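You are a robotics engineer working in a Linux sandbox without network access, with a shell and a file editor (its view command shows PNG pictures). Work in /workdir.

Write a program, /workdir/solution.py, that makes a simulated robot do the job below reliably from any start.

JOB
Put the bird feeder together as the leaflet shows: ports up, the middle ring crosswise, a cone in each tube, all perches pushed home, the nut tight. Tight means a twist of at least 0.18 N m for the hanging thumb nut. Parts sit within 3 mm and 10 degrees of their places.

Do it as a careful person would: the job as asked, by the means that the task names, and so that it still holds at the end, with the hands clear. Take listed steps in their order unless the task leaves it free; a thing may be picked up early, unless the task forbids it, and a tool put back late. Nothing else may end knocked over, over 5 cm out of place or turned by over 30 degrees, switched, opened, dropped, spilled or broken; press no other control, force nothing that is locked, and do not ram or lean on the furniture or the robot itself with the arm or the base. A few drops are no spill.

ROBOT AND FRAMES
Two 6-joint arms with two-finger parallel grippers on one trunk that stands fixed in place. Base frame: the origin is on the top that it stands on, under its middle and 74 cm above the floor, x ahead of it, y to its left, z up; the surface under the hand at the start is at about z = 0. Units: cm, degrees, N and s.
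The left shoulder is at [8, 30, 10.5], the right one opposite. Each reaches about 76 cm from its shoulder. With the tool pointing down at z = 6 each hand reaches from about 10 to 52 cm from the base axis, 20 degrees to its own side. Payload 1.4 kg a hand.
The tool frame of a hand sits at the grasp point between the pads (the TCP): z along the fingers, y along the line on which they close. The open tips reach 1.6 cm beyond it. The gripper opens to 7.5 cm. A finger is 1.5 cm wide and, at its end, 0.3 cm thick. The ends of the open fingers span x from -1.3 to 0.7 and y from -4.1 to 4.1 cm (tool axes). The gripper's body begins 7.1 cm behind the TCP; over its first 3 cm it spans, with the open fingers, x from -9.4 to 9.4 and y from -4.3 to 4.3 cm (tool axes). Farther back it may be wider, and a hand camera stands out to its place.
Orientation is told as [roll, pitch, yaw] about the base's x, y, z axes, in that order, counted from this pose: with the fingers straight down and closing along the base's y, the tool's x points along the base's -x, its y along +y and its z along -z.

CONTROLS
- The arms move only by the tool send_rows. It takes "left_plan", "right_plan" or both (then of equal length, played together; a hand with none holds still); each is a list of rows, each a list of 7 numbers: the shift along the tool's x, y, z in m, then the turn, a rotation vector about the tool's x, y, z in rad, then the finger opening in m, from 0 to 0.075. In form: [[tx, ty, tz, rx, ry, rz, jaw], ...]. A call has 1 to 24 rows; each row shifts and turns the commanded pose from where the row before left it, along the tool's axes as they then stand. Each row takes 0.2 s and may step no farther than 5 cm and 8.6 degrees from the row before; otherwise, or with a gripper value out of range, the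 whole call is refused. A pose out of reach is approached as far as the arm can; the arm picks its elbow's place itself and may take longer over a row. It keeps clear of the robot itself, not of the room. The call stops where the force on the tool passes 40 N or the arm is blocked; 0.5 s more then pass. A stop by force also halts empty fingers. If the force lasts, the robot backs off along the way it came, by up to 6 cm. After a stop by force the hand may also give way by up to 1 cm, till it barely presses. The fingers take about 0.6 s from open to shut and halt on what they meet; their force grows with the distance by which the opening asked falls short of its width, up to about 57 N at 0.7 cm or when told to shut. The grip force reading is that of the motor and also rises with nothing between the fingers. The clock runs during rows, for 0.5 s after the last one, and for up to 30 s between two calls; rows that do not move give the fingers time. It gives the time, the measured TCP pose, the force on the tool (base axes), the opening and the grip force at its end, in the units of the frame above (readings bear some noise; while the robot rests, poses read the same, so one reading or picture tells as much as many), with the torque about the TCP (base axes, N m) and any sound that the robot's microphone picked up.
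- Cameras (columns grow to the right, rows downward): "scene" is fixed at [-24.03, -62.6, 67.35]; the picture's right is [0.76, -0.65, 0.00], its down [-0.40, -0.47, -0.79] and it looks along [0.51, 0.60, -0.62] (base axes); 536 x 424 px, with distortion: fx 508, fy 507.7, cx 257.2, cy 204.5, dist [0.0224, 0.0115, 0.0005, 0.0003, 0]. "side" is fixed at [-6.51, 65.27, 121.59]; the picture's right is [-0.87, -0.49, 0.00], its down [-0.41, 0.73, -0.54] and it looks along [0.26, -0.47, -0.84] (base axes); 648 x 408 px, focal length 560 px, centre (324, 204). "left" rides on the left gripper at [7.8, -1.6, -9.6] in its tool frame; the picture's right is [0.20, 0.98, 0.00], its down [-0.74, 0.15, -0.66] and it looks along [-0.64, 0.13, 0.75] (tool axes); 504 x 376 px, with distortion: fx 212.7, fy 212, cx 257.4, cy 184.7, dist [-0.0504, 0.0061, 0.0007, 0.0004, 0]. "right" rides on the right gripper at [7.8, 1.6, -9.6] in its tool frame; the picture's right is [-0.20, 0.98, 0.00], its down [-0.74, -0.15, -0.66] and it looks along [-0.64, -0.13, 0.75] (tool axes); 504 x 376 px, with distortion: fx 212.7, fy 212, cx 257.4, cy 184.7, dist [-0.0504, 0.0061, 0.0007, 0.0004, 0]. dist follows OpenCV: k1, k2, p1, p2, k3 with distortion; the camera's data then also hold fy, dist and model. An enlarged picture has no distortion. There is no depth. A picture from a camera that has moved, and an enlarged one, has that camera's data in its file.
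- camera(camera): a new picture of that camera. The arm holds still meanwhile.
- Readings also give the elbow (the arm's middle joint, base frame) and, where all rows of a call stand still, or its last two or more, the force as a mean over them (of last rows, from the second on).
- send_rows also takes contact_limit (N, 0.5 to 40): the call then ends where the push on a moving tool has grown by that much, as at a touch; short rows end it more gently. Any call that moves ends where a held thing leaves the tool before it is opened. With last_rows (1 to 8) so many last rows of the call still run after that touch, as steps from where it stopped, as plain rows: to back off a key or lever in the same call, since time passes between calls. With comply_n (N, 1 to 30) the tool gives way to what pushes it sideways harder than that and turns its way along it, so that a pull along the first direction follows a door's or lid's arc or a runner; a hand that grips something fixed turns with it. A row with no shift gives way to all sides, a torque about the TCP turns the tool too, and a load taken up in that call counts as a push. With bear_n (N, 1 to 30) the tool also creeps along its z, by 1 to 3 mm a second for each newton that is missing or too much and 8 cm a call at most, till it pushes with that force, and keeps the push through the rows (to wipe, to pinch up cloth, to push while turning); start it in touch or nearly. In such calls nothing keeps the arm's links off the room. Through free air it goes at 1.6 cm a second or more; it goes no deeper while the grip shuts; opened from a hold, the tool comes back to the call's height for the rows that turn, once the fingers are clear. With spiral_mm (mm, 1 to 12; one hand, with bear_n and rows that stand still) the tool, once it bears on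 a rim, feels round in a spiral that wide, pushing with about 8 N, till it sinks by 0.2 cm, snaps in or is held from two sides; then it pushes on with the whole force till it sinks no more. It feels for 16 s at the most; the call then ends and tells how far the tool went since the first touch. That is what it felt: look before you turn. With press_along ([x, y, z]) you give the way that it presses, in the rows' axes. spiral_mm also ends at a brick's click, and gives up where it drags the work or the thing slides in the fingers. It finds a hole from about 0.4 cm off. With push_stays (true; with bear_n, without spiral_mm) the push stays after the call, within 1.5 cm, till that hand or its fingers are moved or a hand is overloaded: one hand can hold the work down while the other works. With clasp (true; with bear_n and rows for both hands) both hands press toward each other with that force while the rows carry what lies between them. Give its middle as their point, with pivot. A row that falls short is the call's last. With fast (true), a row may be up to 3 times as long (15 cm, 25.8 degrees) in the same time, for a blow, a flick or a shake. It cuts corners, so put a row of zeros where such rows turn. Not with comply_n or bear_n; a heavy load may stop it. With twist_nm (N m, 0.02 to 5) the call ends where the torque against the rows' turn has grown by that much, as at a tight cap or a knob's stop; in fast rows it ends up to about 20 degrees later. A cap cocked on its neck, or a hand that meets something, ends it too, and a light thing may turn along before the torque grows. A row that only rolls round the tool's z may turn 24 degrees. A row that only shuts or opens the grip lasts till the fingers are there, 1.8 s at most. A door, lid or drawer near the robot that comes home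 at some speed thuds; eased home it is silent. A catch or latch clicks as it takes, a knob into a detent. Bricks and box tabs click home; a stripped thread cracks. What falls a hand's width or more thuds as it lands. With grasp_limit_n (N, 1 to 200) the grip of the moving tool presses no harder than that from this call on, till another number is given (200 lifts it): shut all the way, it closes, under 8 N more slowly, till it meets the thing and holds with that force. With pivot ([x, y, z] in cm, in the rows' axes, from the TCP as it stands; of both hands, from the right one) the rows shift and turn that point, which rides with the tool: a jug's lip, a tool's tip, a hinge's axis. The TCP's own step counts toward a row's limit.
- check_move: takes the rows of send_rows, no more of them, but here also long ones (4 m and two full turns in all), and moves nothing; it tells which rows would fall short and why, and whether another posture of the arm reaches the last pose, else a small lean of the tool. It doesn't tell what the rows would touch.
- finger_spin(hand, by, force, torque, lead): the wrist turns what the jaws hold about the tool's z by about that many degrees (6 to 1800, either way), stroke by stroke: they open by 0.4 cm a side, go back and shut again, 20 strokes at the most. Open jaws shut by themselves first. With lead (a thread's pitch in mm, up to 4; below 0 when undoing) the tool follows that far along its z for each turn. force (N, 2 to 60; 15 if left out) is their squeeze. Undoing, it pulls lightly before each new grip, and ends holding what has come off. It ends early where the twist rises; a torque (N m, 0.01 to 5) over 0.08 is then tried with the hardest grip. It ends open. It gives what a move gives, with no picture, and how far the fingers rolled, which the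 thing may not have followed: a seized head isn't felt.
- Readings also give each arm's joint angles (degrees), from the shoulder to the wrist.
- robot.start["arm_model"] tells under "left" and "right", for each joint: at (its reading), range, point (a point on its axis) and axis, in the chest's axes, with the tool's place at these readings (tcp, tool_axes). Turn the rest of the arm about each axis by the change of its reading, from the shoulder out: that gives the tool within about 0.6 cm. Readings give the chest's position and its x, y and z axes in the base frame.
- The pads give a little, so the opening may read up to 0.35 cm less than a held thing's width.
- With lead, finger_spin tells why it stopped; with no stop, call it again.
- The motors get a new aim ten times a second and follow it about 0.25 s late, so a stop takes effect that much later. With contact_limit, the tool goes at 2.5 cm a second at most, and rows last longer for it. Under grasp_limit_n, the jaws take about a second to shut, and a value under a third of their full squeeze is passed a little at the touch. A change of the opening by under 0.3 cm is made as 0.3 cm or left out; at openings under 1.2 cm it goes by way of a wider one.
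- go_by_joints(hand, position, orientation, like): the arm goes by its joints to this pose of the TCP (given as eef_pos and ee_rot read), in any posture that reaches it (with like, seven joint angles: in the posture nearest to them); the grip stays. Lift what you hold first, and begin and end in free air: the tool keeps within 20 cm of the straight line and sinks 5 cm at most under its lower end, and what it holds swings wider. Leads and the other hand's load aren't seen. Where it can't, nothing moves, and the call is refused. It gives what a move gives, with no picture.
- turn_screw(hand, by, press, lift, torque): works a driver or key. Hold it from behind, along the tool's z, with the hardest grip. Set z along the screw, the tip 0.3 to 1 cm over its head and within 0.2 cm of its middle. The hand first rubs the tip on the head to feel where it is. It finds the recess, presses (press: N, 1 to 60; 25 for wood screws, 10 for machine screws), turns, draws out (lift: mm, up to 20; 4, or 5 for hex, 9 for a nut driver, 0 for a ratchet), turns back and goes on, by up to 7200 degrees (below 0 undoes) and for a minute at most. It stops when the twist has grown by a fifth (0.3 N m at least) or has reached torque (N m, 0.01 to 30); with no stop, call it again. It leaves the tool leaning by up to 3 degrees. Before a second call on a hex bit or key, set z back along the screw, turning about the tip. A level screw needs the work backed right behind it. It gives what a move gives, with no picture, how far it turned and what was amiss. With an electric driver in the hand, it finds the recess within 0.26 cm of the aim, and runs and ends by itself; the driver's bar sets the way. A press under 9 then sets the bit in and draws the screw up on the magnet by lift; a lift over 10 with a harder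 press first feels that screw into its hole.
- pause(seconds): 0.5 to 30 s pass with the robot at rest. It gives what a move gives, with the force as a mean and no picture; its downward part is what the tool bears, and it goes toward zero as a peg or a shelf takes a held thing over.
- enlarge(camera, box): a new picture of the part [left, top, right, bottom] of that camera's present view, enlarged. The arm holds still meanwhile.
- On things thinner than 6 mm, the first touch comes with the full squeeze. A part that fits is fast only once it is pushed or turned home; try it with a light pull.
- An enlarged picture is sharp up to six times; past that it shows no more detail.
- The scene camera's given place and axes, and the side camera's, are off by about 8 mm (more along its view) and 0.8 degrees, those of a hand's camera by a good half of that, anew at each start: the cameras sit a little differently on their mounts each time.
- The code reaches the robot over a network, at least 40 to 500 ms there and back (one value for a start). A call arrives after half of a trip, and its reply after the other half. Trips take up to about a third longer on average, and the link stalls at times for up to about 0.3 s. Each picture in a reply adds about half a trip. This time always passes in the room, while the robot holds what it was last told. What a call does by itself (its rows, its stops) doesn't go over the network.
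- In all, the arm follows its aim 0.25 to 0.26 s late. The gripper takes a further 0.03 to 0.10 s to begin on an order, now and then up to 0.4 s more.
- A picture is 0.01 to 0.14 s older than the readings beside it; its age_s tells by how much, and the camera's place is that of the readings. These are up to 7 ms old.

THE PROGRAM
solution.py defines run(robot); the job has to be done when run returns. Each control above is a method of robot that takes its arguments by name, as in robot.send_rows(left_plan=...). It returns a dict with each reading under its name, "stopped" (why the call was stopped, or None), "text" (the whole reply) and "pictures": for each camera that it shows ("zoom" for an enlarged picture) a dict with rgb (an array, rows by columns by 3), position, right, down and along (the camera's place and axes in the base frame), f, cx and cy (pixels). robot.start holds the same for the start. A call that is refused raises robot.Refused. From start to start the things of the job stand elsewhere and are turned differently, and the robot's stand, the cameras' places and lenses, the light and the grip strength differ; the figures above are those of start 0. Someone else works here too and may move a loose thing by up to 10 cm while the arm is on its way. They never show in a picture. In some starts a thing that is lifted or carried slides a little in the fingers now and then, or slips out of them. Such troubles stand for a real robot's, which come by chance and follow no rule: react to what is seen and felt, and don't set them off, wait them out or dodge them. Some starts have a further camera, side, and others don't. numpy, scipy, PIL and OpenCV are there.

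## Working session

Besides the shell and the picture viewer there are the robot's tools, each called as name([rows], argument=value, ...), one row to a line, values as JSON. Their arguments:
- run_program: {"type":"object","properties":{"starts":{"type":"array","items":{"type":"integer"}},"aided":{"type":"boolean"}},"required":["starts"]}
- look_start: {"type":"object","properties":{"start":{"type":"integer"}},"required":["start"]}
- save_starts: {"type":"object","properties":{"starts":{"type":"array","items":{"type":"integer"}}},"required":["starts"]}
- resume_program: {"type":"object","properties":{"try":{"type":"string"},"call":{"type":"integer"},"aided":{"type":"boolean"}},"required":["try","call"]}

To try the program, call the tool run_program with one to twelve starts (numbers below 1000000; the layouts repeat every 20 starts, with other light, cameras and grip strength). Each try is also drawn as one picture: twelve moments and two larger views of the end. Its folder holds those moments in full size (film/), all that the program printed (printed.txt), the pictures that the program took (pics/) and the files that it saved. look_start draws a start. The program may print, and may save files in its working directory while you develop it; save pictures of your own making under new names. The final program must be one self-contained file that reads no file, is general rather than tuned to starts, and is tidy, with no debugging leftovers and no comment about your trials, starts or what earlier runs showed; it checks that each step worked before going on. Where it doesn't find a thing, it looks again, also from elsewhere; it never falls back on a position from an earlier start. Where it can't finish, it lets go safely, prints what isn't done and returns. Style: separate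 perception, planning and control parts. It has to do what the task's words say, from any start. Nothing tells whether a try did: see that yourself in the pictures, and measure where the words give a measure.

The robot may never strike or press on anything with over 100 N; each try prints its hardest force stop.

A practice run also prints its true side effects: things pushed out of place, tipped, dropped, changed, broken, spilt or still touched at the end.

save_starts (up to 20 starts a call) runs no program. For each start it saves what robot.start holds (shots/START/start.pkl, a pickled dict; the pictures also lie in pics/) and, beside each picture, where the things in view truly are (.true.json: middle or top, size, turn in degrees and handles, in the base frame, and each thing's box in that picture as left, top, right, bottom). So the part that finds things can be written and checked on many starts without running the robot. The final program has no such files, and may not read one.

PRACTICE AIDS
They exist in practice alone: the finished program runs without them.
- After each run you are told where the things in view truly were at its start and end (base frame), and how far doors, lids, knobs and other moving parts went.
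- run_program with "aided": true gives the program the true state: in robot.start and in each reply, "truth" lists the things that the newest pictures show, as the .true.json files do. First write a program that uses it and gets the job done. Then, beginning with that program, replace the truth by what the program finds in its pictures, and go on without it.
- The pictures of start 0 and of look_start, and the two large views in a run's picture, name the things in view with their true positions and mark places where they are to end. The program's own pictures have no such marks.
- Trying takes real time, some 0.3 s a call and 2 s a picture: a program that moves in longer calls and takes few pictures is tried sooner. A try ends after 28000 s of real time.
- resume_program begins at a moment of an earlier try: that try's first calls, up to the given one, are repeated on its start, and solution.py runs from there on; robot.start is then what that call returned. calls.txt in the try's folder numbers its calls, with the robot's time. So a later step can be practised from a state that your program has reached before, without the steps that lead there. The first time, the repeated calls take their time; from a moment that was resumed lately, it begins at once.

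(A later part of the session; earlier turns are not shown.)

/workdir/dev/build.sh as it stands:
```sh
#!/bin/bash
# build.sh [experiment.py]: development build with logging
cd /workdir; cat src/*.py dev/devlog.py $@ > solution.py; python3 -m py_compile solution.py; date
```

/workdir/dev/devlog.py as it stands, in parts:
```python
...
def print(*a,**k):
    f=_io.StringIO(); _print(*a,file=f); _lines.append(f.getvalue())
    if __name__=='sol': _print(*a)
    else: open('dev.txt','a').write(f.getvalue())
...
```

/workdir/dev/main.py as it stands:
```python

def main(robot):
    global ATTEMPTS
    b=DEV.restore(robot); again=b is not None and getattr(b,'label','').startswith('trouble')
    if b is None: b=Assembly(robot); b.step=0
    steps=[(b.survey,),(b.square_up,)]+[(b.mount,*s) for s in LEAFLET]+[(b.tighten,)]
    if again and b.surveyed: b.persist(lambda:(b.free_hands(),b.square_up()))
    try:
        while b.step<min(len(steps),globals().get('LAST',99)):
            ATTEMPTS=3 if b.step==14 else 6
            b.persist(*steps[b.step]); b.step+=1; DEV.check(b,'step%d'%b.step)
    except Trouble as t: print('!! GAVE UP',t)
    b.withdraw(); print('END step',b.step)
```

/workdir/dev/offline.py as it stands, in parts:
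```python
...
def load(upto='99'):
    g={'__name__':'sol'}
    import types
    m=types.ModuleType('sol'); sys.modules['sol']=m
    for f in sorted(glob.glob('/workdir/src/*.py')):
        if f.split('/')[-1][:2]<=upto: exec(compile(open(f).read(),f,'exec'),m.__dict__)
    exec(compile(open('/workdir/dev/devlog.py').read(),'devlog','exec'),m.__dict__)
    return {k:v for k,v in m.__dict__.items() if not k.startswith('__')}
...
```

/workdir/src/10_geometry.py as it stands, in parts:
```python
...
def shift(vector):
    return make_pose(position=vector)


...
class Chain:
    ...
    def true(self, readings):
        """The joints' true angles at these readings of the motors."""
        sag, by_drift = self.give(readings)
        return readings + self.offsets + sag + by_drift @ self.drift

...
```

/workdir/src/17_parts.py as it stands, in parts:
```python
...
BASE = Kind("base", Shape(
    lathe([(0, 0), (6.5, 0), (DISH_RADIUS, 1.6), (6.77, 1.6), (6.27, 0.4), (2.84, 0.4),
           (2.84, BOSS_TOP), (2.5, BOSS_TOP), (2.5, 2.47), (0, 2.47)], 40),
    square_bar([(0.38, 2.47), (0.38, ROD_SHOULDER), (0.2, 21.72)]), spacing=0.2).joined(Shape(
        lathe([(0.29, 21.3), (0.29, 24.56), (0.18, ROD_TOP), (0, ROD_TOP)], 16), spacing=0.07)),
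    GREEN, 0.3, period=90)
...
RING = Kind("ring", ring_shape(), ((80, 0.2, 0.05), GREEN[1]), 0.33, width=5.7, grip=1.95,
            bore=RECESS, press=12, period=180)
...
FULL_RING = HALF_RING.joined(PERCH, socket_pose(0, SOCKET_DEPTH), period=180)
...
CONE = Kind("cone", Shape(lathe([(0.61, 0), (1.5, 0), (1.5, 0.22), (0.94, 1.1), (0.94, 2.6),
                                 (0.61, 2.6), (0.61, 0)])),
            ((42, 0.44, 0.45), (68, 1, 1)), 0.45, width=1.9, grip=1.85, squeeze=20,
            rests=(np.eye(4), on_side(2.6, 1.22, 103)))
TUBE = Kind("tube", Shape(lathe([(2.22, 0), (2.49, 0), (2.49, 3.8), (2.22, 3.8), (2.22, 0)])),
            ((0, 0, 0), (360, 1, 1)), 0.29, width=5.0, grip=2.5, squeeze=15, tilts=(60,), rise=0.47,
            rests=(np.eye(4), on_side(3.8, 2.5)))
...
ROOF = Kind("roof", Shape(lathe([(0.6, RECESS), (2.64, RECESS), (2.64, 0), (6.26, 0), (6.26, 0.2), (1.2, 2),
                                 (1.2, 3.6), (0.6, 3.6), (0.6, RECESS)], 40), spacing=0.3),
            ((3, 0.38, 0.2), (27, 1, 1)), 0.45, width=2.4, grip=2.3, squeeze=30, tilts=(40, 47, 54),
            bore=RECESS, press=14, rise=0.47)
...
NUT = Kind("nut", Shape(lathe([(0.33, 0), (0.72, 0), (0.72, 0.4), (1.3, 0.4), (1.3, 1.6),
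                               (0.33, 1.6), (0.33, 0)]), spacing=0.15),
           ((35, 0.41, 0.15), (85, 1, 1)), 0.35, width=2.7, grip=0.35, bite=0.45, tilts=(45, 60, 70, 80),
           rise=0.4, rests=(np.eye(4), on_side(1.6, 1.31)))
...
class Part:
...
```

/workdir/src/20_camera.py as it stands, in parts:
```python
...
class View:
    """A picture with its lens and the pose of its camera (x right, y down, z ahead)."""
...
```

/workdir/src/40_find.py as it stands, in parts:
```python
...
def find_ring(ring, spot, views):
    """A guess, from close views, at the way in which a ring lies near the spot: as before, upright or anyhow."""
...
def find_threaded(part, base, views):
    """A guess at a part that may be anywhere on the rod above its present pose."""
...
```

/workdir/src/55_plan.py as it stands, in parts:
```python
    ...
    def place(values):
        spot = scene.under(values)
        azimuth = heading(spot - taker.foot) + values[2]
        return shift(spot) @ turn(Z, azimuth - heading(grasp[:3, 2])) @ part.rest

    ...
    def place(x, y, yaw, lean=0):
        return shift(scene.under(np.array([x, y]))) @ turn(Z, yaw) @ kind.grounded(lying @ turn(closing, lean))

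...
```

```bash
cd /workdir; cat src/40_find.py
```

```text
# ======================================================================================
# Perception: finding the things
# ======================================================================================

CELL = 0.25
TABLE = np.dstack([*np.mgrid[4:62:CELL, -76:76:CELL], np.zeros((232, 608))])
TEAL = (135, 0.07, 0.45), (212, 0.38, 1)
STANDING = doubt([0.5, 0.5, 0.15], [1, 1, 8])
RESTING = doubt([0.5, 0.5, 0.25], [0.3, 0.3, 6])
UPRIGHT = doubt([0.5, 0.5, 0.25], 0.3)
TUMBLED = doubt(0.5, 8)
IN_HAND = doubt([0.3, 0.1, 0.3], [3, 6, 5])
PITCHES = (0, -3, 3, -6, 6, -9, 9, -13, 13)


def coloured(view, colour):
    """1 for each pixel of that colour, else 0."""
    return np.float32(cv2.inRange(view.hsv, *map(np.float32, colour)) > 0)


def striped(view, colour):
    """The same for narrow stripes alone that are paler than their ground, as a perch is on the wooden table."""
    red = cv2.blur(np.log1p(np.float32(view.rgb[..., 0])), (3, 3))
    return coloured(view, colour) * (cv2.morphologyEx(red, cv2.MORPH_TOPHAT, np.ones((11, 11))) > 0.2)


def colour_map(views, colour, height, marked=coloured):
    """For each cell of the table, the share of the views that show the colour at that height."""
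    cells, votes, weights = TABLE + height * Z, 0, 0
    for view in views:
        pixels, rays = view.project(cells), view.eye - cells
        weight = read_pixels(view.free, pixels) * (-rays @ view.pose[:3, 2] > 1)
        weight *= np.maximum(rays[..., 2], 0) / norm(rays, axis=2) ** 3 * view.focal[0] ** 2
        votes, weights = votes + weight * read_pixels(marked(view, colour), pixels), weights + weight
    return np.float32(votes / (weights + 2))


def spot_dish(views):
    """Roughly where the base stands, by its wide green dish; None if no view shows it."""
    window = round(1.4 * DISH_RADIUS / CELL)
    share = cv2.blur(colour_map(views, BASE.colour, 1.2), (window, window))
    share[(TABLE[..., 0] < 12) | (TABLE[..., 0] > 52) | (np.abs(TABLE[..., 1]) > 45)] = 0
    print("dish", share.max())  # DEV
    return TABLE.reshape(-1, 3)[share.argmax()] if share.max() > 0.45 else None


def find_trays(views):
    """The corners of each tray, anticlockwise."""
    teal = np.uint8(colour_map(views, TEAL, TRAY_RIM - 0.2) > 0.5)
    teal = cv2.morphologyEx(teal, cv2.MORPH_CLOSE, np.ones((3, 3)))
    trays = []
    for outline in cv2.findContours(teal.T.copy(), cv2.RETR_EXTERNAL, cv2.CHAIN_APPROX_SIMPLE)[0]:
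        if cv2.contourArea(outline) * CELL ** 2 > 300:
            middle, sides, angle = cv2.minAreaRect(np.float32(TABLE[0, 0, :2] + CELL * outline))
            sides = np.clip(TRAY_SIDES[np.argsort(sides)], np.subtract(sides, 1), sides)
            trays.append(cv2.boxPoints((middle, tuple(sides), angle)).astype(float))
    return trays


def colour_spots(kind, rest, views):
    """Places where something of the kind's colour and size lies in that way, the likeliest first."""
    marked = striped if rest is PERCH.rests[-1] else coloured
    share = colour_map(views, kind.colour, TRAY_FLOOR + transform(rest, kind.middle)[2], marked)
    wider = round((2 * kind.radius + 1.5) / CELL)
    share = cv2.morphologyEx(share, cv2.MORPH_TOPHAT, np.ones((wider, wider)))
    share = cv2.GaussianBlur(share, (0, 0), 0.5 * kind.span / CELL)
    peaks = (share == cv2.dilate(share, np.ones((9, 9)))) & (share > 0.25 * kind.radius / kind.span)
    peaks &= TABLE[..., 0] > 9          # nothing can be grasped nearer to the robot
    return TABLE[peaks][np.argsort(-share[peaks])]


def best_views(views, point, count):
    """The views that show the point in most detail."""
    showing = [view for view in views if unhidden(point[None], view, view.blinds)[0]]
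    return sorted(showing, key=lambda view: norm(point - view.eye) / view.focal[0])[:count]


def ways_to_lie(kind, rests, spot):
    return [shift(spot) @ turn(Z, yaw) @ rest for rest in rests
            for yaw in range(0, kind.period if rest[2, 2] == 1 else 180 if kind in (PERCH, TUBE) else 360, 10)]


def match_near(kind, rests, spot, views, radius):
    """How well the views show such a part lying within radius of the spot, and its pose."""
    step = np.clip(kind.radius / 6, 0.2, 0.3)
    return best_match(kind.shape, ways_to_lie(kind, rests, spot), views, lattice(X, Y, radius, step), 0.6 * step)


def match_tumbled(spot, views, radius):
    """The same for a ring that may be turned any way: first by its round body, then with its sockets."""
    body = RING.shape.only(norm(RING.shape.marks[:, :2], axis=1) < RING.radius + 0.02)
    offsets = np.concatenate([lattice(X, Y, radius, 0.33) + height * Z for height in (0, 0.45)])
    matches = [best_match(body, [shift(spot) @ RING.grounded(turn(Z, yaw) @ turn(X, lean))], views, offsets, 0.2)
               for lean in range(0, 91, 15) for yaw in np.arange(0, 360, 15 / np.sin(np.radians(lean + 1)))]
    poses = [pose @ over @ turn(Z, spin) for _, pose in sorted(matches, key=lambda match: -match[0])[:3]
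             for over in (np.eye(4), RING_FLIP) for spin in range(0, 180, 10)]
    return best_match(RING.shape, poses, views, cube(0.3, 0.15), 0.15)


def find_ring(ring, spot, views):
    """A guess, from close views, at the way in which a ring lies near the spot: as before, upright or anyhow."""
    _, pose = match_tumbled(spot, views, 3.5)
    foot = np.r_[transform(pose, RING.middle)[:2], spot[2]]
    poses = [find_lying(ring, views).pose, *(match_near(kind, RING.rests, foot, views, 1)[1] for kind in RINGS[::2]),
             *(pose @ over @ turn(Z, spin) for over in (np.eye(4), RING_FLIP) for spin in (-4, 4, 90))]
    guesses = [Guess(RING.shape, pose, TUMBLED) for pose in poses]
    for guess, reach in itertools.product(guesses, (0.2, 0.1)):
        fit([guess], views, reach)
    for g in guesses: print("   ring", transform(g.pose, RING.middle), g.pose[:3, 2], g.pose[:3, 0], "%.2f" % g.support)  # DEV
    return max(guesses, key=lambda guess: guess.support + 0.015 * guess.pose[2, 2])


def loop_score(pose, views):
    """How well the views show the wire loop on a nut in that pose."""
    whole = NUT.shape.joined(LOOP)
    loop = whole.only(whole.marks[:, 2] > NUT.height + 0.5)
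    return best_match(loop, [pose @ turn(Z, roll) for roll in range(0, 180, 10)], views, cube(0.1, 0.1), 0.05)[0]


def find_loose_nut(spot, views):
    """A guess, from close views, at the way in which the nut lies near the spot."""
    matches = [best_match(NUT.shape, [pose], views, slab(1.8, 0.15), 0.1) for pose in ways_to_lie(NUT, NUT.rests, spot)]
    guesses = [Guess(NUT.shape, pose, RESTING) for _, pose in sorted(matches, key=lambda match: -match[0])[:8]]
    for guess in guesses:
        fit([guess], views)
    best = max(guesses, key=lambda guess: guess.support)
    flipped = Guess(NUT.shape, best.pose @ shift(2 * Z) @ turn(X, 180), RESTING)
    fit([flipped], views)
    print("   resting", [(round(heading(g.pose[:3, 2])) if abs(g.pose[2, 2]) < 0.9 else "up", round(float(g.support), 2), round(float(loop_score(g.pose, views)), 2)) for g in (best, flipped)])  # DEV
    return max(best, flipped, key=lambda guess: guess.support + loop_score(guess.pose, views))


def tint(kind, pose, views):
    """The share of such a part's surface that has its colour in the views."""
    points, shares = transform(pose, kind.shape.sample(300)), [np.zeros(1)]
    for view in views:
        pixels = view.project(points[unhidden(points, view, [*view.blinds, (kind.shape, pose)])])
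        if len(pixels):
            shares.append(read_pixels(coloured(view, kind.colour), pixels[None])[0])
    return np.concatenate(shares).mean()


def seek(kind, anyhow, views, scene):
    """Guesses at the lost parts of the kind, the best first: at those that lie as usual, or anyhow."""
    count, tumbled = scene.lost[kind], anyhow and kind is RING
    rests = kind.rests if anyhow or kind is NUT else kind.rests[:1]
    if anyhow and kind is PERCH:        # out of its forks it lies on the ground
        rests = rests[1:]
    if kind is TUBE:
        spots, radius = TABLE[::24, ::24].reshape(-1, 3), 3.2
    else:
        spots = colour_spots(kind, rests[-1], views)[:count + 12]
        radius = 0.5 if kind is NUT else np.clip(0.85 * kind.radius, 1, 2.4)
    if kind in (TUBE, PERCH):
        spots = spots[scene.inside_trays(spots) > (-20 if anyhow else -1)]
    matcher = match_tumbled if tumbled else partial(match_near, kind, rests)
    matches = [matcher(spot, best_views(views, spot + Z, 4), radius)
               for spot in spots + scene.level(spots)[:, None] * Z if scene.vacant(spot + Z, -radius)]
    found = []
    for _, pose in sorted(matches, key=lambda match: -match[0]):
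        middle = transform(pose, kind.middle)
        apart = all(norm(transform(other.pose, kind.middle) - middle) > 1.5 * kind.radius for other in found)
        if len(found) < count + 2 and apart and scene.vacant(middle, 0.25 + 0.35 * kind.radius):
            found.append(Guess(kind.shape, pose, TUMBLED if tumbled else STANDING))
            fit(found[-1:], best_views(views, middle, 5))
    tints = {guess: tint(kind, guess.pose, best_views(views, guess.pose[:3, 3] + Z, 5)) for guess in found}
    found.sort(key=lambda guess: -guess.support - 0.5 * tints[guess])
    print("  seek", kind.name, " ".join("%.2f/%.2f(%.1f %.1f %.2f)" % (g.support, tints[g], *transform(g.pose, kind.middle)) for g in found))  # DEV
    if kind is NUT:                     # its colour is proof enough, as a close look will follow
        return [guess for guess in found if guess.support > 0.25 and tints[guess] > 0.3][:count]
    unusual = {guess: abs(guess.pose[2, 2] - rests[0][2, 2]) > 0.5 and not tumbled for guess in found}
    return [guess for guess in found if guess.support > kind.proof + 0.1 * unusual[guess] and tints[guess] > 0.2][:count]


def has_perch(pose, side, views):
    """Whether the views show a perch in that socket of a ring in that pose."""
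    poses = [pose @ turn(Z, yaw) @ socket_pose(side, SOCKET_DEPTH) for yaw in range(-8, 9, 2)]
    views = best_views(views, transform(pose @ socket_pose(side, 0), 2.5 * Z), 5)
    score, place = best_match(PERCH_STUB, poses, views, cube(0.2, 0.1), 0.07)
    print("   perch?", round(score, 2), round(tint(PERCH, place, views), 2))  # DEV
    return score > 0.3 and score + tint(PERCH, place, views) > 0.5


def count_perches(ring, views):
    """Sets the kind of a loose ring by the perches that the views show in it."""
    sides = [side for side in (180, 0) if has_perch(ring.pose, side, views)]
    ring.kind, ring.pose = RINGS[len(sides)], ring.pose @ turn(Z, 180 * (sides == [0]))


def find_leaflet(spots):
    """Points all over the upright board that most of the high spots lie on; None without one."""
    spots = spots[(spots[:, 2] > 3) & (spots[:, 2] < 35) & (spots[:, 0] > 35) & (spots[:, 0] < 75)]
    chance, best = np.random.default_rng(0), spots[:0]
    for _ in range(300 * (len(spots) > 60)):
        a, b, c = chance.choice(spots, 3, replace=False)
        normal = unit(np.cross(b - a, c - a))
        if abs(normal[0]) > 0.6:
            best = max(best, spots[np.abs((spots - a) @ normal) < 0.7], key=len)
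    if len(best) < 60:
        return None
    normal = np.linalg.svd(best - best.mean(0), full_matrices=False)[2][2]
    across = unit(np.cross(Z, normal))
    up = np.cross(normal, across)
    foot = best.mean(0) - up * best.mean(0)[2] / up[2]
    left, right = np.percentile((best - foot) @ across, [2, 98])
    print("leaflet", len(spots), len(best), foot, up, left, right)  # DEV
    return np.array([foot + a * across + b * up
                     for a in np.arange(left - 6, right + 7, 1.5) for b in np.arange(0, 36, 1.5)])


def find_base(views, lean):
    """The pose of the base, free to lean by about so many degrees."""
    spot = spot_dish(views)
    if spot is not None:
        views = list(dict.fromkeys(best_views(views, spot + Z, 5) + best_views(views, spot + 22 * Z, 4)))
        guess = Guess(BASE.shape, match_near(BASE, BASE.rests, spot, views, 2)[1], doubt(1, [lean, lean, 8]))
        fit([guess], views, 0.4)
        print("  base", guess.pose[:3, 3], round(guess.support, 2))  # DEV
        if guess.support > BASE.proof:
            return guess.pose
    raise Trouble("the hands' views don't show the base")


def table_tilt(scene):
    """The change of frame that brings the parts, as they were seen, to lie on the level table."""
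    middles = np.array([part.middle for part in scene.parts])
    rise = [part.middle[2] - transform(scene.rested(part.kind, part.pose), part.kind.middle)[2]
            for part in scene.parts]
    rows = np.c_[middles[:, :2], np.ones(len(rise))]
    slope = np.linalg.solve(rows.T @ rows + np.diag([10, 10, 0]), rows.T @ rise)
    print("level", np.degrees(slope[:2]), slope[2].round(2), rise - rows @ slope)  # DEV
    return nudged(np.eye(4), np.array([0, 0, -slope[2], -slope[1], slope[0], 0]))


def spins(part, angles):
    """The part's pose, and the same turned about the vertical by these angles where that shows."""
    angles = angles if part.kind.period > 1 or abs(part.place[2, 2]) < 0.9 else ()
    return [shift(part.middle) @ turn(Z, angle) @ shift(-part.middle) @ part.place for angle in (0, *angles)]


def find_lying(part, views):
    """A guess at a part that lies about where it was seen before."""
    _, pose = best_match(part.kind.shape, spins(part, (-10, -5, 5, 10)), views, slab(1.5, 0.12), 0.08, 0.1)
    guess = Guess(part.kind.shape, pose, RESTING)
    fit([guess], views, 0.1)
    print("   lying", part.kind.name, difference(guess.pose, part.place) / doubt(1, 1), "%.2f/%.2f" % (guess.support, tint(part.kind, guess.pose, views)))  # DEV
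    return guess


def find_stack(base, views, radius=1.5, angle=0):
    """A guess at the base with what is on it, shifted and turned by so much at most."""
    shape = base.kind.shape
    guess = Guess(shape, best_match(shape, [base.place], views, slab(radius, 0.14), 0.09, 0.1)[1], UPRIGHT)
    fit([guess], views, 0.12)
    if base.kind is not BASE:
        perches = shape.only((norm(shape.marks[:, :2], axis=1) > 3) & (np.abs(shape.marks[:, 2] - 9) < 7))
        poses = [guess.pose @ turn(Z, yaw) for yaw in sorted(range(-angle, angle + 1), key=abs)]
        guess.pose = best_match(perches, poses, views, lattice(X, Y, 0.1, 0.1), 0.08, 0.15)[1]
        fit([guess], views, 0.08)
    print("   stack", difference(guess.pose, base.place) / doubt(1, 1), "%.2f" % guess.support)  # DEV
    return guess


def pitched(part, pitch):
    """The pose of a held part if it has turned by that angle between the fingers."""
    pivot = part.carrier.place @ shift(FINGER_TIPS)
    return pivot @ turn(Y, pitch) @ inverse(pivot) @ part.place


def held_matches(part, view):
    """(score, pose) for each pitch that a part may have taken in the fingers, by its own hand's view."""
    tool, matches = part.carrier.place, []
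    offsets = lattice(tool[:3, 0], tool[:3, 2], 1.0, 0.1)
    for pitch in PITCHES:
        poses = [pitched(part, pitch) @ turn(Z, spin) for spin in ((0, -4, 4, -8, 8) if part.kind.period > 1 else (0,))]
        score, pose = best_match(part.kind.shape, poses, [view], offsets, 0.07, 0.25)
        matches.append((score * (1 - 0.04 * abs(pitch) ** 0.5), pose))
    return sorted(matches, key=lambda match: -match[0])


def find_held(part, view):
    guess = Guess(part.kind.shape, held_matches(part, view)[0][1], IN_HAND, part.carrier.place[:3, :3])
    fit([guess], [view], 0.1)
    print("   held", part.kind.name, difference(inverse(part.carrier.place) @ guess.pose, part.pose) / doubt(1, 1), "%.2f/%.2f" % (guess.support, tint(part.kind, guess.pose, [view])), part.carrier.width)  # DEV
    return guess


def sight_axes(point, view):
    """Three axes, of which the first runs along the line of sight to the point."""
    return np.linalg.svd((point - view.eye)[None])[2].T


def relate(part, target, own_view, other_view, skew=None, loose=True, height=0.0):
    """Sees a held part and its target, near that height on it, in the views of the two hands.

    The two arms' reckonings differ by a small skew, which may be known from the look before; the target
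    is told in that of the part's arm. A loose part may have slid in the fingers.
    Returns the guesses at both, and the skew.
    """
    shape, offsets = part.kind.shape, cube(1.2, 0.12)
    if target.carrier:
        rough = fine = target.kind.shape
        target_pose = held_matches(target, other_view)[0][1]
    else:
        rough, fine = (target.kind.shape.focused(height, spread) for spread in (3, 1))
        across = unit(np.cross(Z, target.middle - other_view.eye))
        _, target_pose = best_match(rough, [target.place], [other_view], lattice(across, Z / 4, 1.2, 0.1), 0.07, 0.4)
    agreement, options = scan(rough, target_pose, [own_view], -offsets, 0.07, [(shape, part.place)]), []
    agreement -= 0.1 * np.sum(offsets ** 2, 1) if skew is None else 0.5 * np.sum((offsets - skew) ** 2, 1)
    unmoved = best_match(shape, [part.place], [own_view], np.zeros((1, 3)), 0.07)
    for score, pose in [unmoved] + (held_matches(part, own_view) if loose else []):
        scores = score + agreement + scan(shape, pose, [other_view], offsets, 0.07)
        options.append((scores.max(), offsets[scores.argmax()], pose))
    _, offset, pose = max(options, key=lambda option: option[0])
    other_view.move(shift(-offset))
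    guesses = [Guess(shape, pose, doubt([0.2, 0.04, 0.04], [0.5, 1.3, 1.3]) * (1 if loose else 0.3),
                     sight_axes(pose[:3, 3], own_view)),
               Guess(fine, shift(-offset) @ target_pose, doubt(0.3, 1 if target.carrier else 0.4))]
    fit(guesses, [own_view, other_view], 0.08, [SURE, doubt(0.3, 0.4)])
    print("      relate", offset, round(_, 2), np.array([g.support for g in guesses]), difference(guesses[0].pose, part.place) / doubt(1, 1))  # DEV
    return *guesses, offset


def perch_depth(ring, side, view):
    """How deep a perch is in the ring's socket, by a view from its side; 0 if none is to be seen."""
    whole, poses = ring.kind.shape, [pitched(ring, pitch) for pitch in PITCHES]
    guess = Guess(whole, best_match(whole, poses, [view], cube(1, 0.14), 0.08, 0.1)[1], doubt(0.3, 2))
    fit([guess], [view], 0.1)
    mouth = guess.pose @ socket_pose(side, 0)
    sight = unit(transform(inverse(mouth), view.eye) * (1, 1, 0))
    leans = [mouth @ turn(sight, lean) @ shift(-SOCKET_DEPTH * Z) for lean in np.arange(-7, 7.1, 0.5)]
    asides = np.outer(np.arange(-0.15, 0.16, 0.03), mouth[:3, :3] @ np.cross(sight, Z))
    score, home = best_match(PERCH_STUB, leans, [view], asides, 0.05)
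    outs = np.arange(-0.3, 1.3, 0.04)
    ends = sum(scan(shape, home, [view], np.outer(outs, home[:3, 2]), 0.045) for shape in (PERCH_END, PERCH_FLANKS))
    print("   depth", round(guess.support, 2), round(score, 2), round(SOCKET_DEPTH - outs[ends.argmax()], 2))  # DEV
    return SOCKET_DEPTH - outs[ends.argmax()] if score > 0.33 else 0


def find_threaded(part, base, views):
    """A guess at a part that may be anywhere on the rod above its present pose."""
    for view in views:
        view.move(base.place @ inverse(find_stack(base, [view]).pose))
    rise = np.arange(-0.3, ROD_TOP - part.place[2, 3], 0.15)
    offsets = (lattice(X, Y, 0.3, 0.15) + rise[:, None, None] * Z).reshape(-1, 3)
    leans = [shift(part.middle) @ turn(direction(azimuth), lean) @ shift(-part.middle) @ part.place
             for azimuth in range(0, 360, 45) for lean in (7, 15)]
    shape, options = TUBE_TOP if part.kind is TUBE else part.kind.shape, []
    for poses in (spins(part, (-5, 5)), leans):
        _, pose = best_match(shape, poses, views, offsets, 0.08, 0.25)
        options.append(Guess(part.kind.shape, pose, doubt(0.2, 3)))
        fit([options[-1], Guess(base.kind.shape, base.place, SURE)], views, 0.1, [doubt(0.2, 0.3)] * len(views))
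        e = inverse(part.place) @ options[-1].pose; print("   seated", e[:3, 3], np.degrees(e[:2, 2]), round(heading(e[:3, 0])), round(options[-1].support, 2))  # DEV
    upright, leaning = options
    return leaning if leaning.support > upright.support + 0.03 else upright


def is_seated(kind, error):
    """Whether a part that is seen that far off its seat is in its place."""
    return (norm(transform(error, kind.middle)[:2]) < 0.42 and error[2, 3] < kind.rise
            and angle_between(error[:3, 2], Z) < {TUBE: 3.3, ROOF: 5}.get(kind, 8)
            and abs(wrapped(heading(error[:3, 0]), kind.period)) < 30)


def find_screwed_nut(spot, base, views):
    """A guess at the nut on the rod's thread near the spot, and how high it stands over its seat."""
    nut = Guess(NUT.shape, best_match(NUT.shape, [shift(spot)], views, cube(1.2, 0.12), 0.07, 0.1)[1], doubt(0.3, 2))
    top = base.kind.shape.only(np.abs(base.kind.shape.marks[:, 2] - NUT_SEAT + 2) < 2.4)
    foot = make_pose(base.place[:3, :3], nut.pose[:3, 3] - (NUT_SEAT + 0.3) * Z)
    stack = Guess(top, best_match(top, [foot], views, cube(0.9, 0.1) * (0.3, 0.3, 1), 0.07)[1], doubt(0.3, 0.5))
    fit([nut, stack], views, 0.1)
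    gap = (inverse(stack.pose) @ nut.pose)[2, 3] - NUT_SEAT
    print("   nut", nut.pose[:3, 3], np.degrees(nut.pose[:2, 2]), round(nut.support, 2), round(stack.support, 2), "gap %.2f" % gap)  # DEV
    return nut, gap


def match_base(base, view, radius, step):
    return best_match(base.kind.shape, [base.place], [view], lattice(X, Y, radius, step), 0.15)


def base_shift(base, view):
    """Where the view shows the base, if that is plainly not where it was; else None."""
    (near, _), (far, pose) = match_base(base, view, 2, 0.25), match_base(base, view, 12, 0.3)
    DEV.notes.append(("shift", DEV.calls, view.hand, near, far, pose[:3, 3] - base.place[:3, 3]))  # DEV
    moved = far > 1.3 * near + 0.05 and tint(BASE, pose, [view]) > max(tint(BASE, base.place, [view]), 0.15)
    return pose if moved else None


def find_strayed_base(base, views):
    """The likeliest pose of a base that may stand well off its place, by edges and by colour."""
    matches = [best_match(base.kind.shape, [shift(offset) @ base.place], views, lattice(X, Y, 3, 0.3), 0.15)
               for offset in lattice(X, Y, 12, 6)]
    return max(matches, key=lambda match: match[0] + tint(BASE, match[1], views))[1]
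```

```bash
cd /workdir; cat dev/offline.py | head -70; ls shots | head -30; ls runs | tail -15; df -h /workdir | tail -1
```

```text
import glob,pickle,sys,time
def load(upto='99'):
    g={'__name__':'sol'}
    import types
    m=types.ModuleType('sol'); sys.modules['sol']=m
    for f in sorted(glob.glob('/workdir/src/*.py')):
        if f.split('/')[-1][:2]<=upto: exec(compile(open(f).read(),f,'exec'),m.__dict__)
    exec(compile(open('/workdir/dev/devlog.py').read(),'devlog','exec'),m.__dict__)
    return {k:v for k,v in m.__dict__.items() if not k.startswith('__')}
globals().update(load())
np.set_printoptions(precision=2,suppress=True,linewidth=200)
class Obj: pass
def picture(run,ref):
    return cv2.imdecode(np.fromfile(run+'/views.bin',np.uint8,ref[1],offset=ref[0]) if isinstance(ref,tuple) else ref,1)
class Lazy(View):
    @cached_property
    def rgb(self): return picture(self._run,self._ref)
def lazy(run,d):
    v=Lazy.__new__(Lazy); v.__dict__.update(d); v._ref=v.__dict__.pop('rgb'); v._run=run; v._ridges={}; v.blinds=[]
    return v
def load_run(run):
    if '/' not in run: run=sorted(glob.glob(f'/workdir/runs/{run}*'))[0]
    L=pickle.load(open(run+'/log.pkl','rb')); V=[]
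    for d in L['views']:
        v=lazy(run,d); V.append(v)
        for p,w in d.get('hands',[]): v.blinds+=hand_shapes(p,w)
    L['views']=V; A={}
    for d in L['arms']:
        a=Obj(); a.__dict__.update(d)
        for k in('chain','motors'): c=Chain.__new__(Chain); c.__dict__.update(d[k]); setattr(a,k,c)
        A[a.name]=a; DEV.upgrade(a)
    L['arms']=A
    return L
def sheet(ims,cols,out='/workdir/dev/m.png',labels=None,flip=True):
    h=max(i.shape[0] for i in ims); w=max(i.shape[1] for i in ims); W=np.zeros((h*((len(ims)+cols-1)//cols),w*cols,3),np.uint8)
    for k,i in enumerate(ims):
        W[h*(k//cols):h*(k//cols)+i.shape[0],w*(k%cols):w*(k%cols)+i.shape[1]]=i[::-1,::-1] if flip else i
        if labels: cv2.putText(W,str(labels[k]),(w*(k%cols)+3,h*(k//cols)+13),0,.45,(255,0,0),1,cv2.LINE_AA)
    cv2.imwrite(out,W[...,::-1])

def overlay(view,px,su,scale=1,crop=None):
    im=view.rgb; o=np.zeros(2)
    if crop and len(px):
        c=(px.min(0)+px.max(0))/2; half=max((px.max(0)-px.min(0)).max()/2*1.15,20); o=c-half; scale=crop/(2*half)
        im=cv2.warpAffine(im,np.array([[scale,0,-o[0]*scale],[0,scale,-o[1]*scale]]),(crop,crop),flags=cv2.INTER_CUBIC)
    else: im=cv2.warpAffine(im,np.array([[scale,0,0],[0,scale,0.]]),(int(im.shape[1]*scale),int(im.shape[0]*scale)),flags=cv2.INTER_LINEAR)
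    for p,s in zip((px-o)*scale,su): cv2.circle(im,tuple(int(x) for x in p*16),12,(255,255,255) if s>.4 else (255,0,0),-1,cv2.LINE_AA,4)
    return im
def fit_images(rec,V,**k): return [overlay(V[i],px,su,**k) for i,_,px,su in rec['views']]
def rectify(v,T,a,b,ra,rb,o=np.zeros(3),s=50):
    A,B=np.meshgrid(np.arange(ra[0],ra[1],1/s),np.arange(rb[0],rb[1],1/s))
    im=read_pixels(v.rgb,v.project(transform(T,o+A[...,None]*a+B[...,None]*b))); im=np.uint8(255*(im/255.)**.6)
    for k in range(int(np.ceil(ra[0])),int(ra[1])+1):
        for m in range(int(np.ceil(rb[0])),int(rb[1])+1): cv2.circle(im,(int((k-ra[0])*s),int((m-rb[0])*s)),1,(255,0,0) if k and m else (0,255,0),-1)
        cv2.putText(im,str(k),(int((k-ra[0])*s),10),0,.35,(255,0,0),1)
    for m in range(int(np.ceil(rb[0])),int(rb[1])+1): cv2.putText(im,str(m),(0,int((m-rb[0])*s)),0,.35,(255,0,0),1)
    return im
def load_check(run,call):
    import io,zlib,base64
    L=pickle.load(open(glob.glob(f'/workdir/runs/{run}*')[0]+'/log.pkl','rb')); G=sys.modules['sol'].__dict__
    class U(pickle.Unpickler):
        def persistent_load(u,k): return None if k=='robot' else G[k]
    job=U(io.BytesIO(zlib.decompress(base64.b64decode(L['checks'][call][1])))).load()
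    for a in job.arms: DEV.upgrade(a)
    return job
0
1
10
11
12
13
14
15
16
17
18
19
2
3
4
5
6
7
8
9
038_start153
038_start154
039_start137
040_start155
040_start156
040_start157
040_start158
040_start159
040_start160
040_start161
040_start162
040_start163
040_start164
040_start165
040_start166
/dev/vda        252G  3.8G   78G   5% /
```

```bash
cd /workdir/dev; cat > t142.py <<'E'
from offline import *
import json
S=pickle.load(open('/workdir/shots/0/start.pkl','rb'))
T=json.load(open(glob.glob('/workdir/shots/0/pics/*side.true.json')[0]))
things=T if isinstance(T,list) else list(T.values())[0]
print(str(T)[:600])
views=[View(p) for n,p in S['pictures'].items() if n in('scene','side')]
for v in views: v.blinds=[]
ring=Part(RING,shift(np.array([30,10,0.3])))
t=time.time(); g=find_ring(ring,np.array([30,10,0.3]),views); print(g.support,time.time()-t)
base=Part(BASE,shift(np.array([35,0,0.])))
for k in (TUBE,FULL_RING,CONE,ROOF,NUT):
    t=time.time(); g=find_threaded(Part(k,base.place@shift(4*Z)),base,views); print(k.name,g.support,time.time()-t)
E
PYTHONPATH=.:$PYTHONPATH python3 t142.py 2>&1 | tail -40
```

```text
{'time_s': 0.0, 'things': [{'name': 'bird feeder base', 'centre': [31.0, -3.0, 12.4], 'size': [14.2, 14.2, 24.7], 'yaw': -90.0, 'tilt': 0, 'foot_top_z': [0.0, 24.7], 'box': [297, 143, 353, 225]}, {'name': 'port ring', 'centre': [44.1, 35.0, 1.9], 'size': [8.6, 5.7, 3.0], 'yaw': -90.0, 'tilt': 0, 'foot_top_z': [0.4, 3.4], 'box': [180, 283, 208, 316]}, {'name': 'yellow seed cone', 'centre': [44.1, 17.4, 1.7], 'size': [3.0, 3.0, 2.6], 'yaw': -90.0, 'tilt': 0, 'foot_top_z': [0.4, 3.0]}, {'name': 'clear seed tube', 'centre': [44.1, 24.8, 2.3], 'size': [5.0, 5.0, 3.8], 'yaw': -90.0, 'tilt': 0, 'foot
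   lying ring [-0.13  1.3   0.02  0.01 -0.03  0.09] 0.17/0.00
   ring [29.89 11.3   1.86] [-0.03 -0.03  1.  ] [ 1.   -0.02  0.03] 0.17
   ring [31.21  9.31  1.93] [ 0.07 -0.09  0.99] [-0.99  0.14  0.08] 0.20
   ring [31.21  9.31  1.93] [ 0.07 -0.09  0.99] [-0.99  0.14  0.08] 0.20
   ring [32.82  9.7   3.46] [-0.37 -0.89  0.27] [ 0.92 -0.38  0.  ] 0.30
   ring [32.95  9.66  3.5 ] [-0.37 -0.89  0.27] [ 0.93 -0.37  0.03] 0.30
   ring [32.27  9.39  3.1 ] [-0.41 -0.82  0.39] [-0.13  0.48  0.87] 0.25
   ring [32.09  9.83  3.35] [ 0.33  0.91 -0.25] [ 0.94 -0.3   0.15] 0.25
   ring [32.62  9.67  3.49] [ 0.36  0.9  -0.25] [ 0.91 -0.4  -0.13] 0.25
   ring [32.19  9.38  3.22] [ 0.4   0.89 -0.21] [ 0.06 -0.25 -0.97] 0.17
0.29667834058145626 1.8798243999481201
   stack [-0.45  1.15 -0.27 -0.02  0.01  0.  ] 0.14
   stack [-0.02 -1.49  0.29  0.   -0.01 -0.  ] 0.12
   seated [ 0.3  -0.35  4.03] [0.36 2.43] 0 0.15
   seated [-0.34  0.04 20.35] [  0.38 -15.56] 0 0.2
tube 0.19858202623869547 0.7764763832092285
   stack [-1.84 -1.88 -0.49 -0.02  0.08 -0.  ] 0.28
   stack [-0.01 -0.11  0.01 -0.   -0.02 -0.  ] 0.12
   seated [ 0.04 -0.16 16.66] [-0.48  0.68] 4 0.19
   seated [ 0.11  0.45 17.49] [  4.7  -15.17] 1 0.21
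ring 0.1865535925995958 0.8306806087493896
   stack [-0.38 -0.41 -0.18  0.07 -0.05 -0.  ] 0.39
   stack [-0.02 -0.01  0.01 -0.   -0.02 -0.  ] 0.12
   seated [ 0.45 -0.37 -0.44] [-1.53  0.42] 0 0.17
   seated [ 0.72 -0.26  0.32] [-13.41   1.59] 0 0.17
cone 0.16542674302131744 0.7101750373840332
   stack [-0.02 -0.02  0.03  0.06 -0.05 -0.  ] 0.39
   stack [ 0.04 -0.01  0.    0.   -0.01 -0.  ] 0.12
   seated [-0.4   0.41 -0.54] [ 1.13 -1.44] 0 0.19
   seated [-0.53 -0.02 -0.19] [ 6.88 13.09] 0 0.2
roof 0.1881193769525827 0.7838799953460693
   stack [-0.03 -0.02  0.03  0.06 -0.05 -0.  ] 0.40
   stack [-0.02  0.    0.01 -0.   -0.02 -0.  ] 0.12
   seated [0.05 0.03 0.46] [-0.32 -0.53] 0 0.11
   seated [-0.27  0.22  2.13] [-8.86 11.13] 1 0.15
nut 0.1485702868054743 0.7711765766143799
```

```bash
cd /workdir; cp -r src dev/src_c14; dev/build.sh dev/main.py
```

```text
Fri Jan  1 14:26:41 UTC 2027
```

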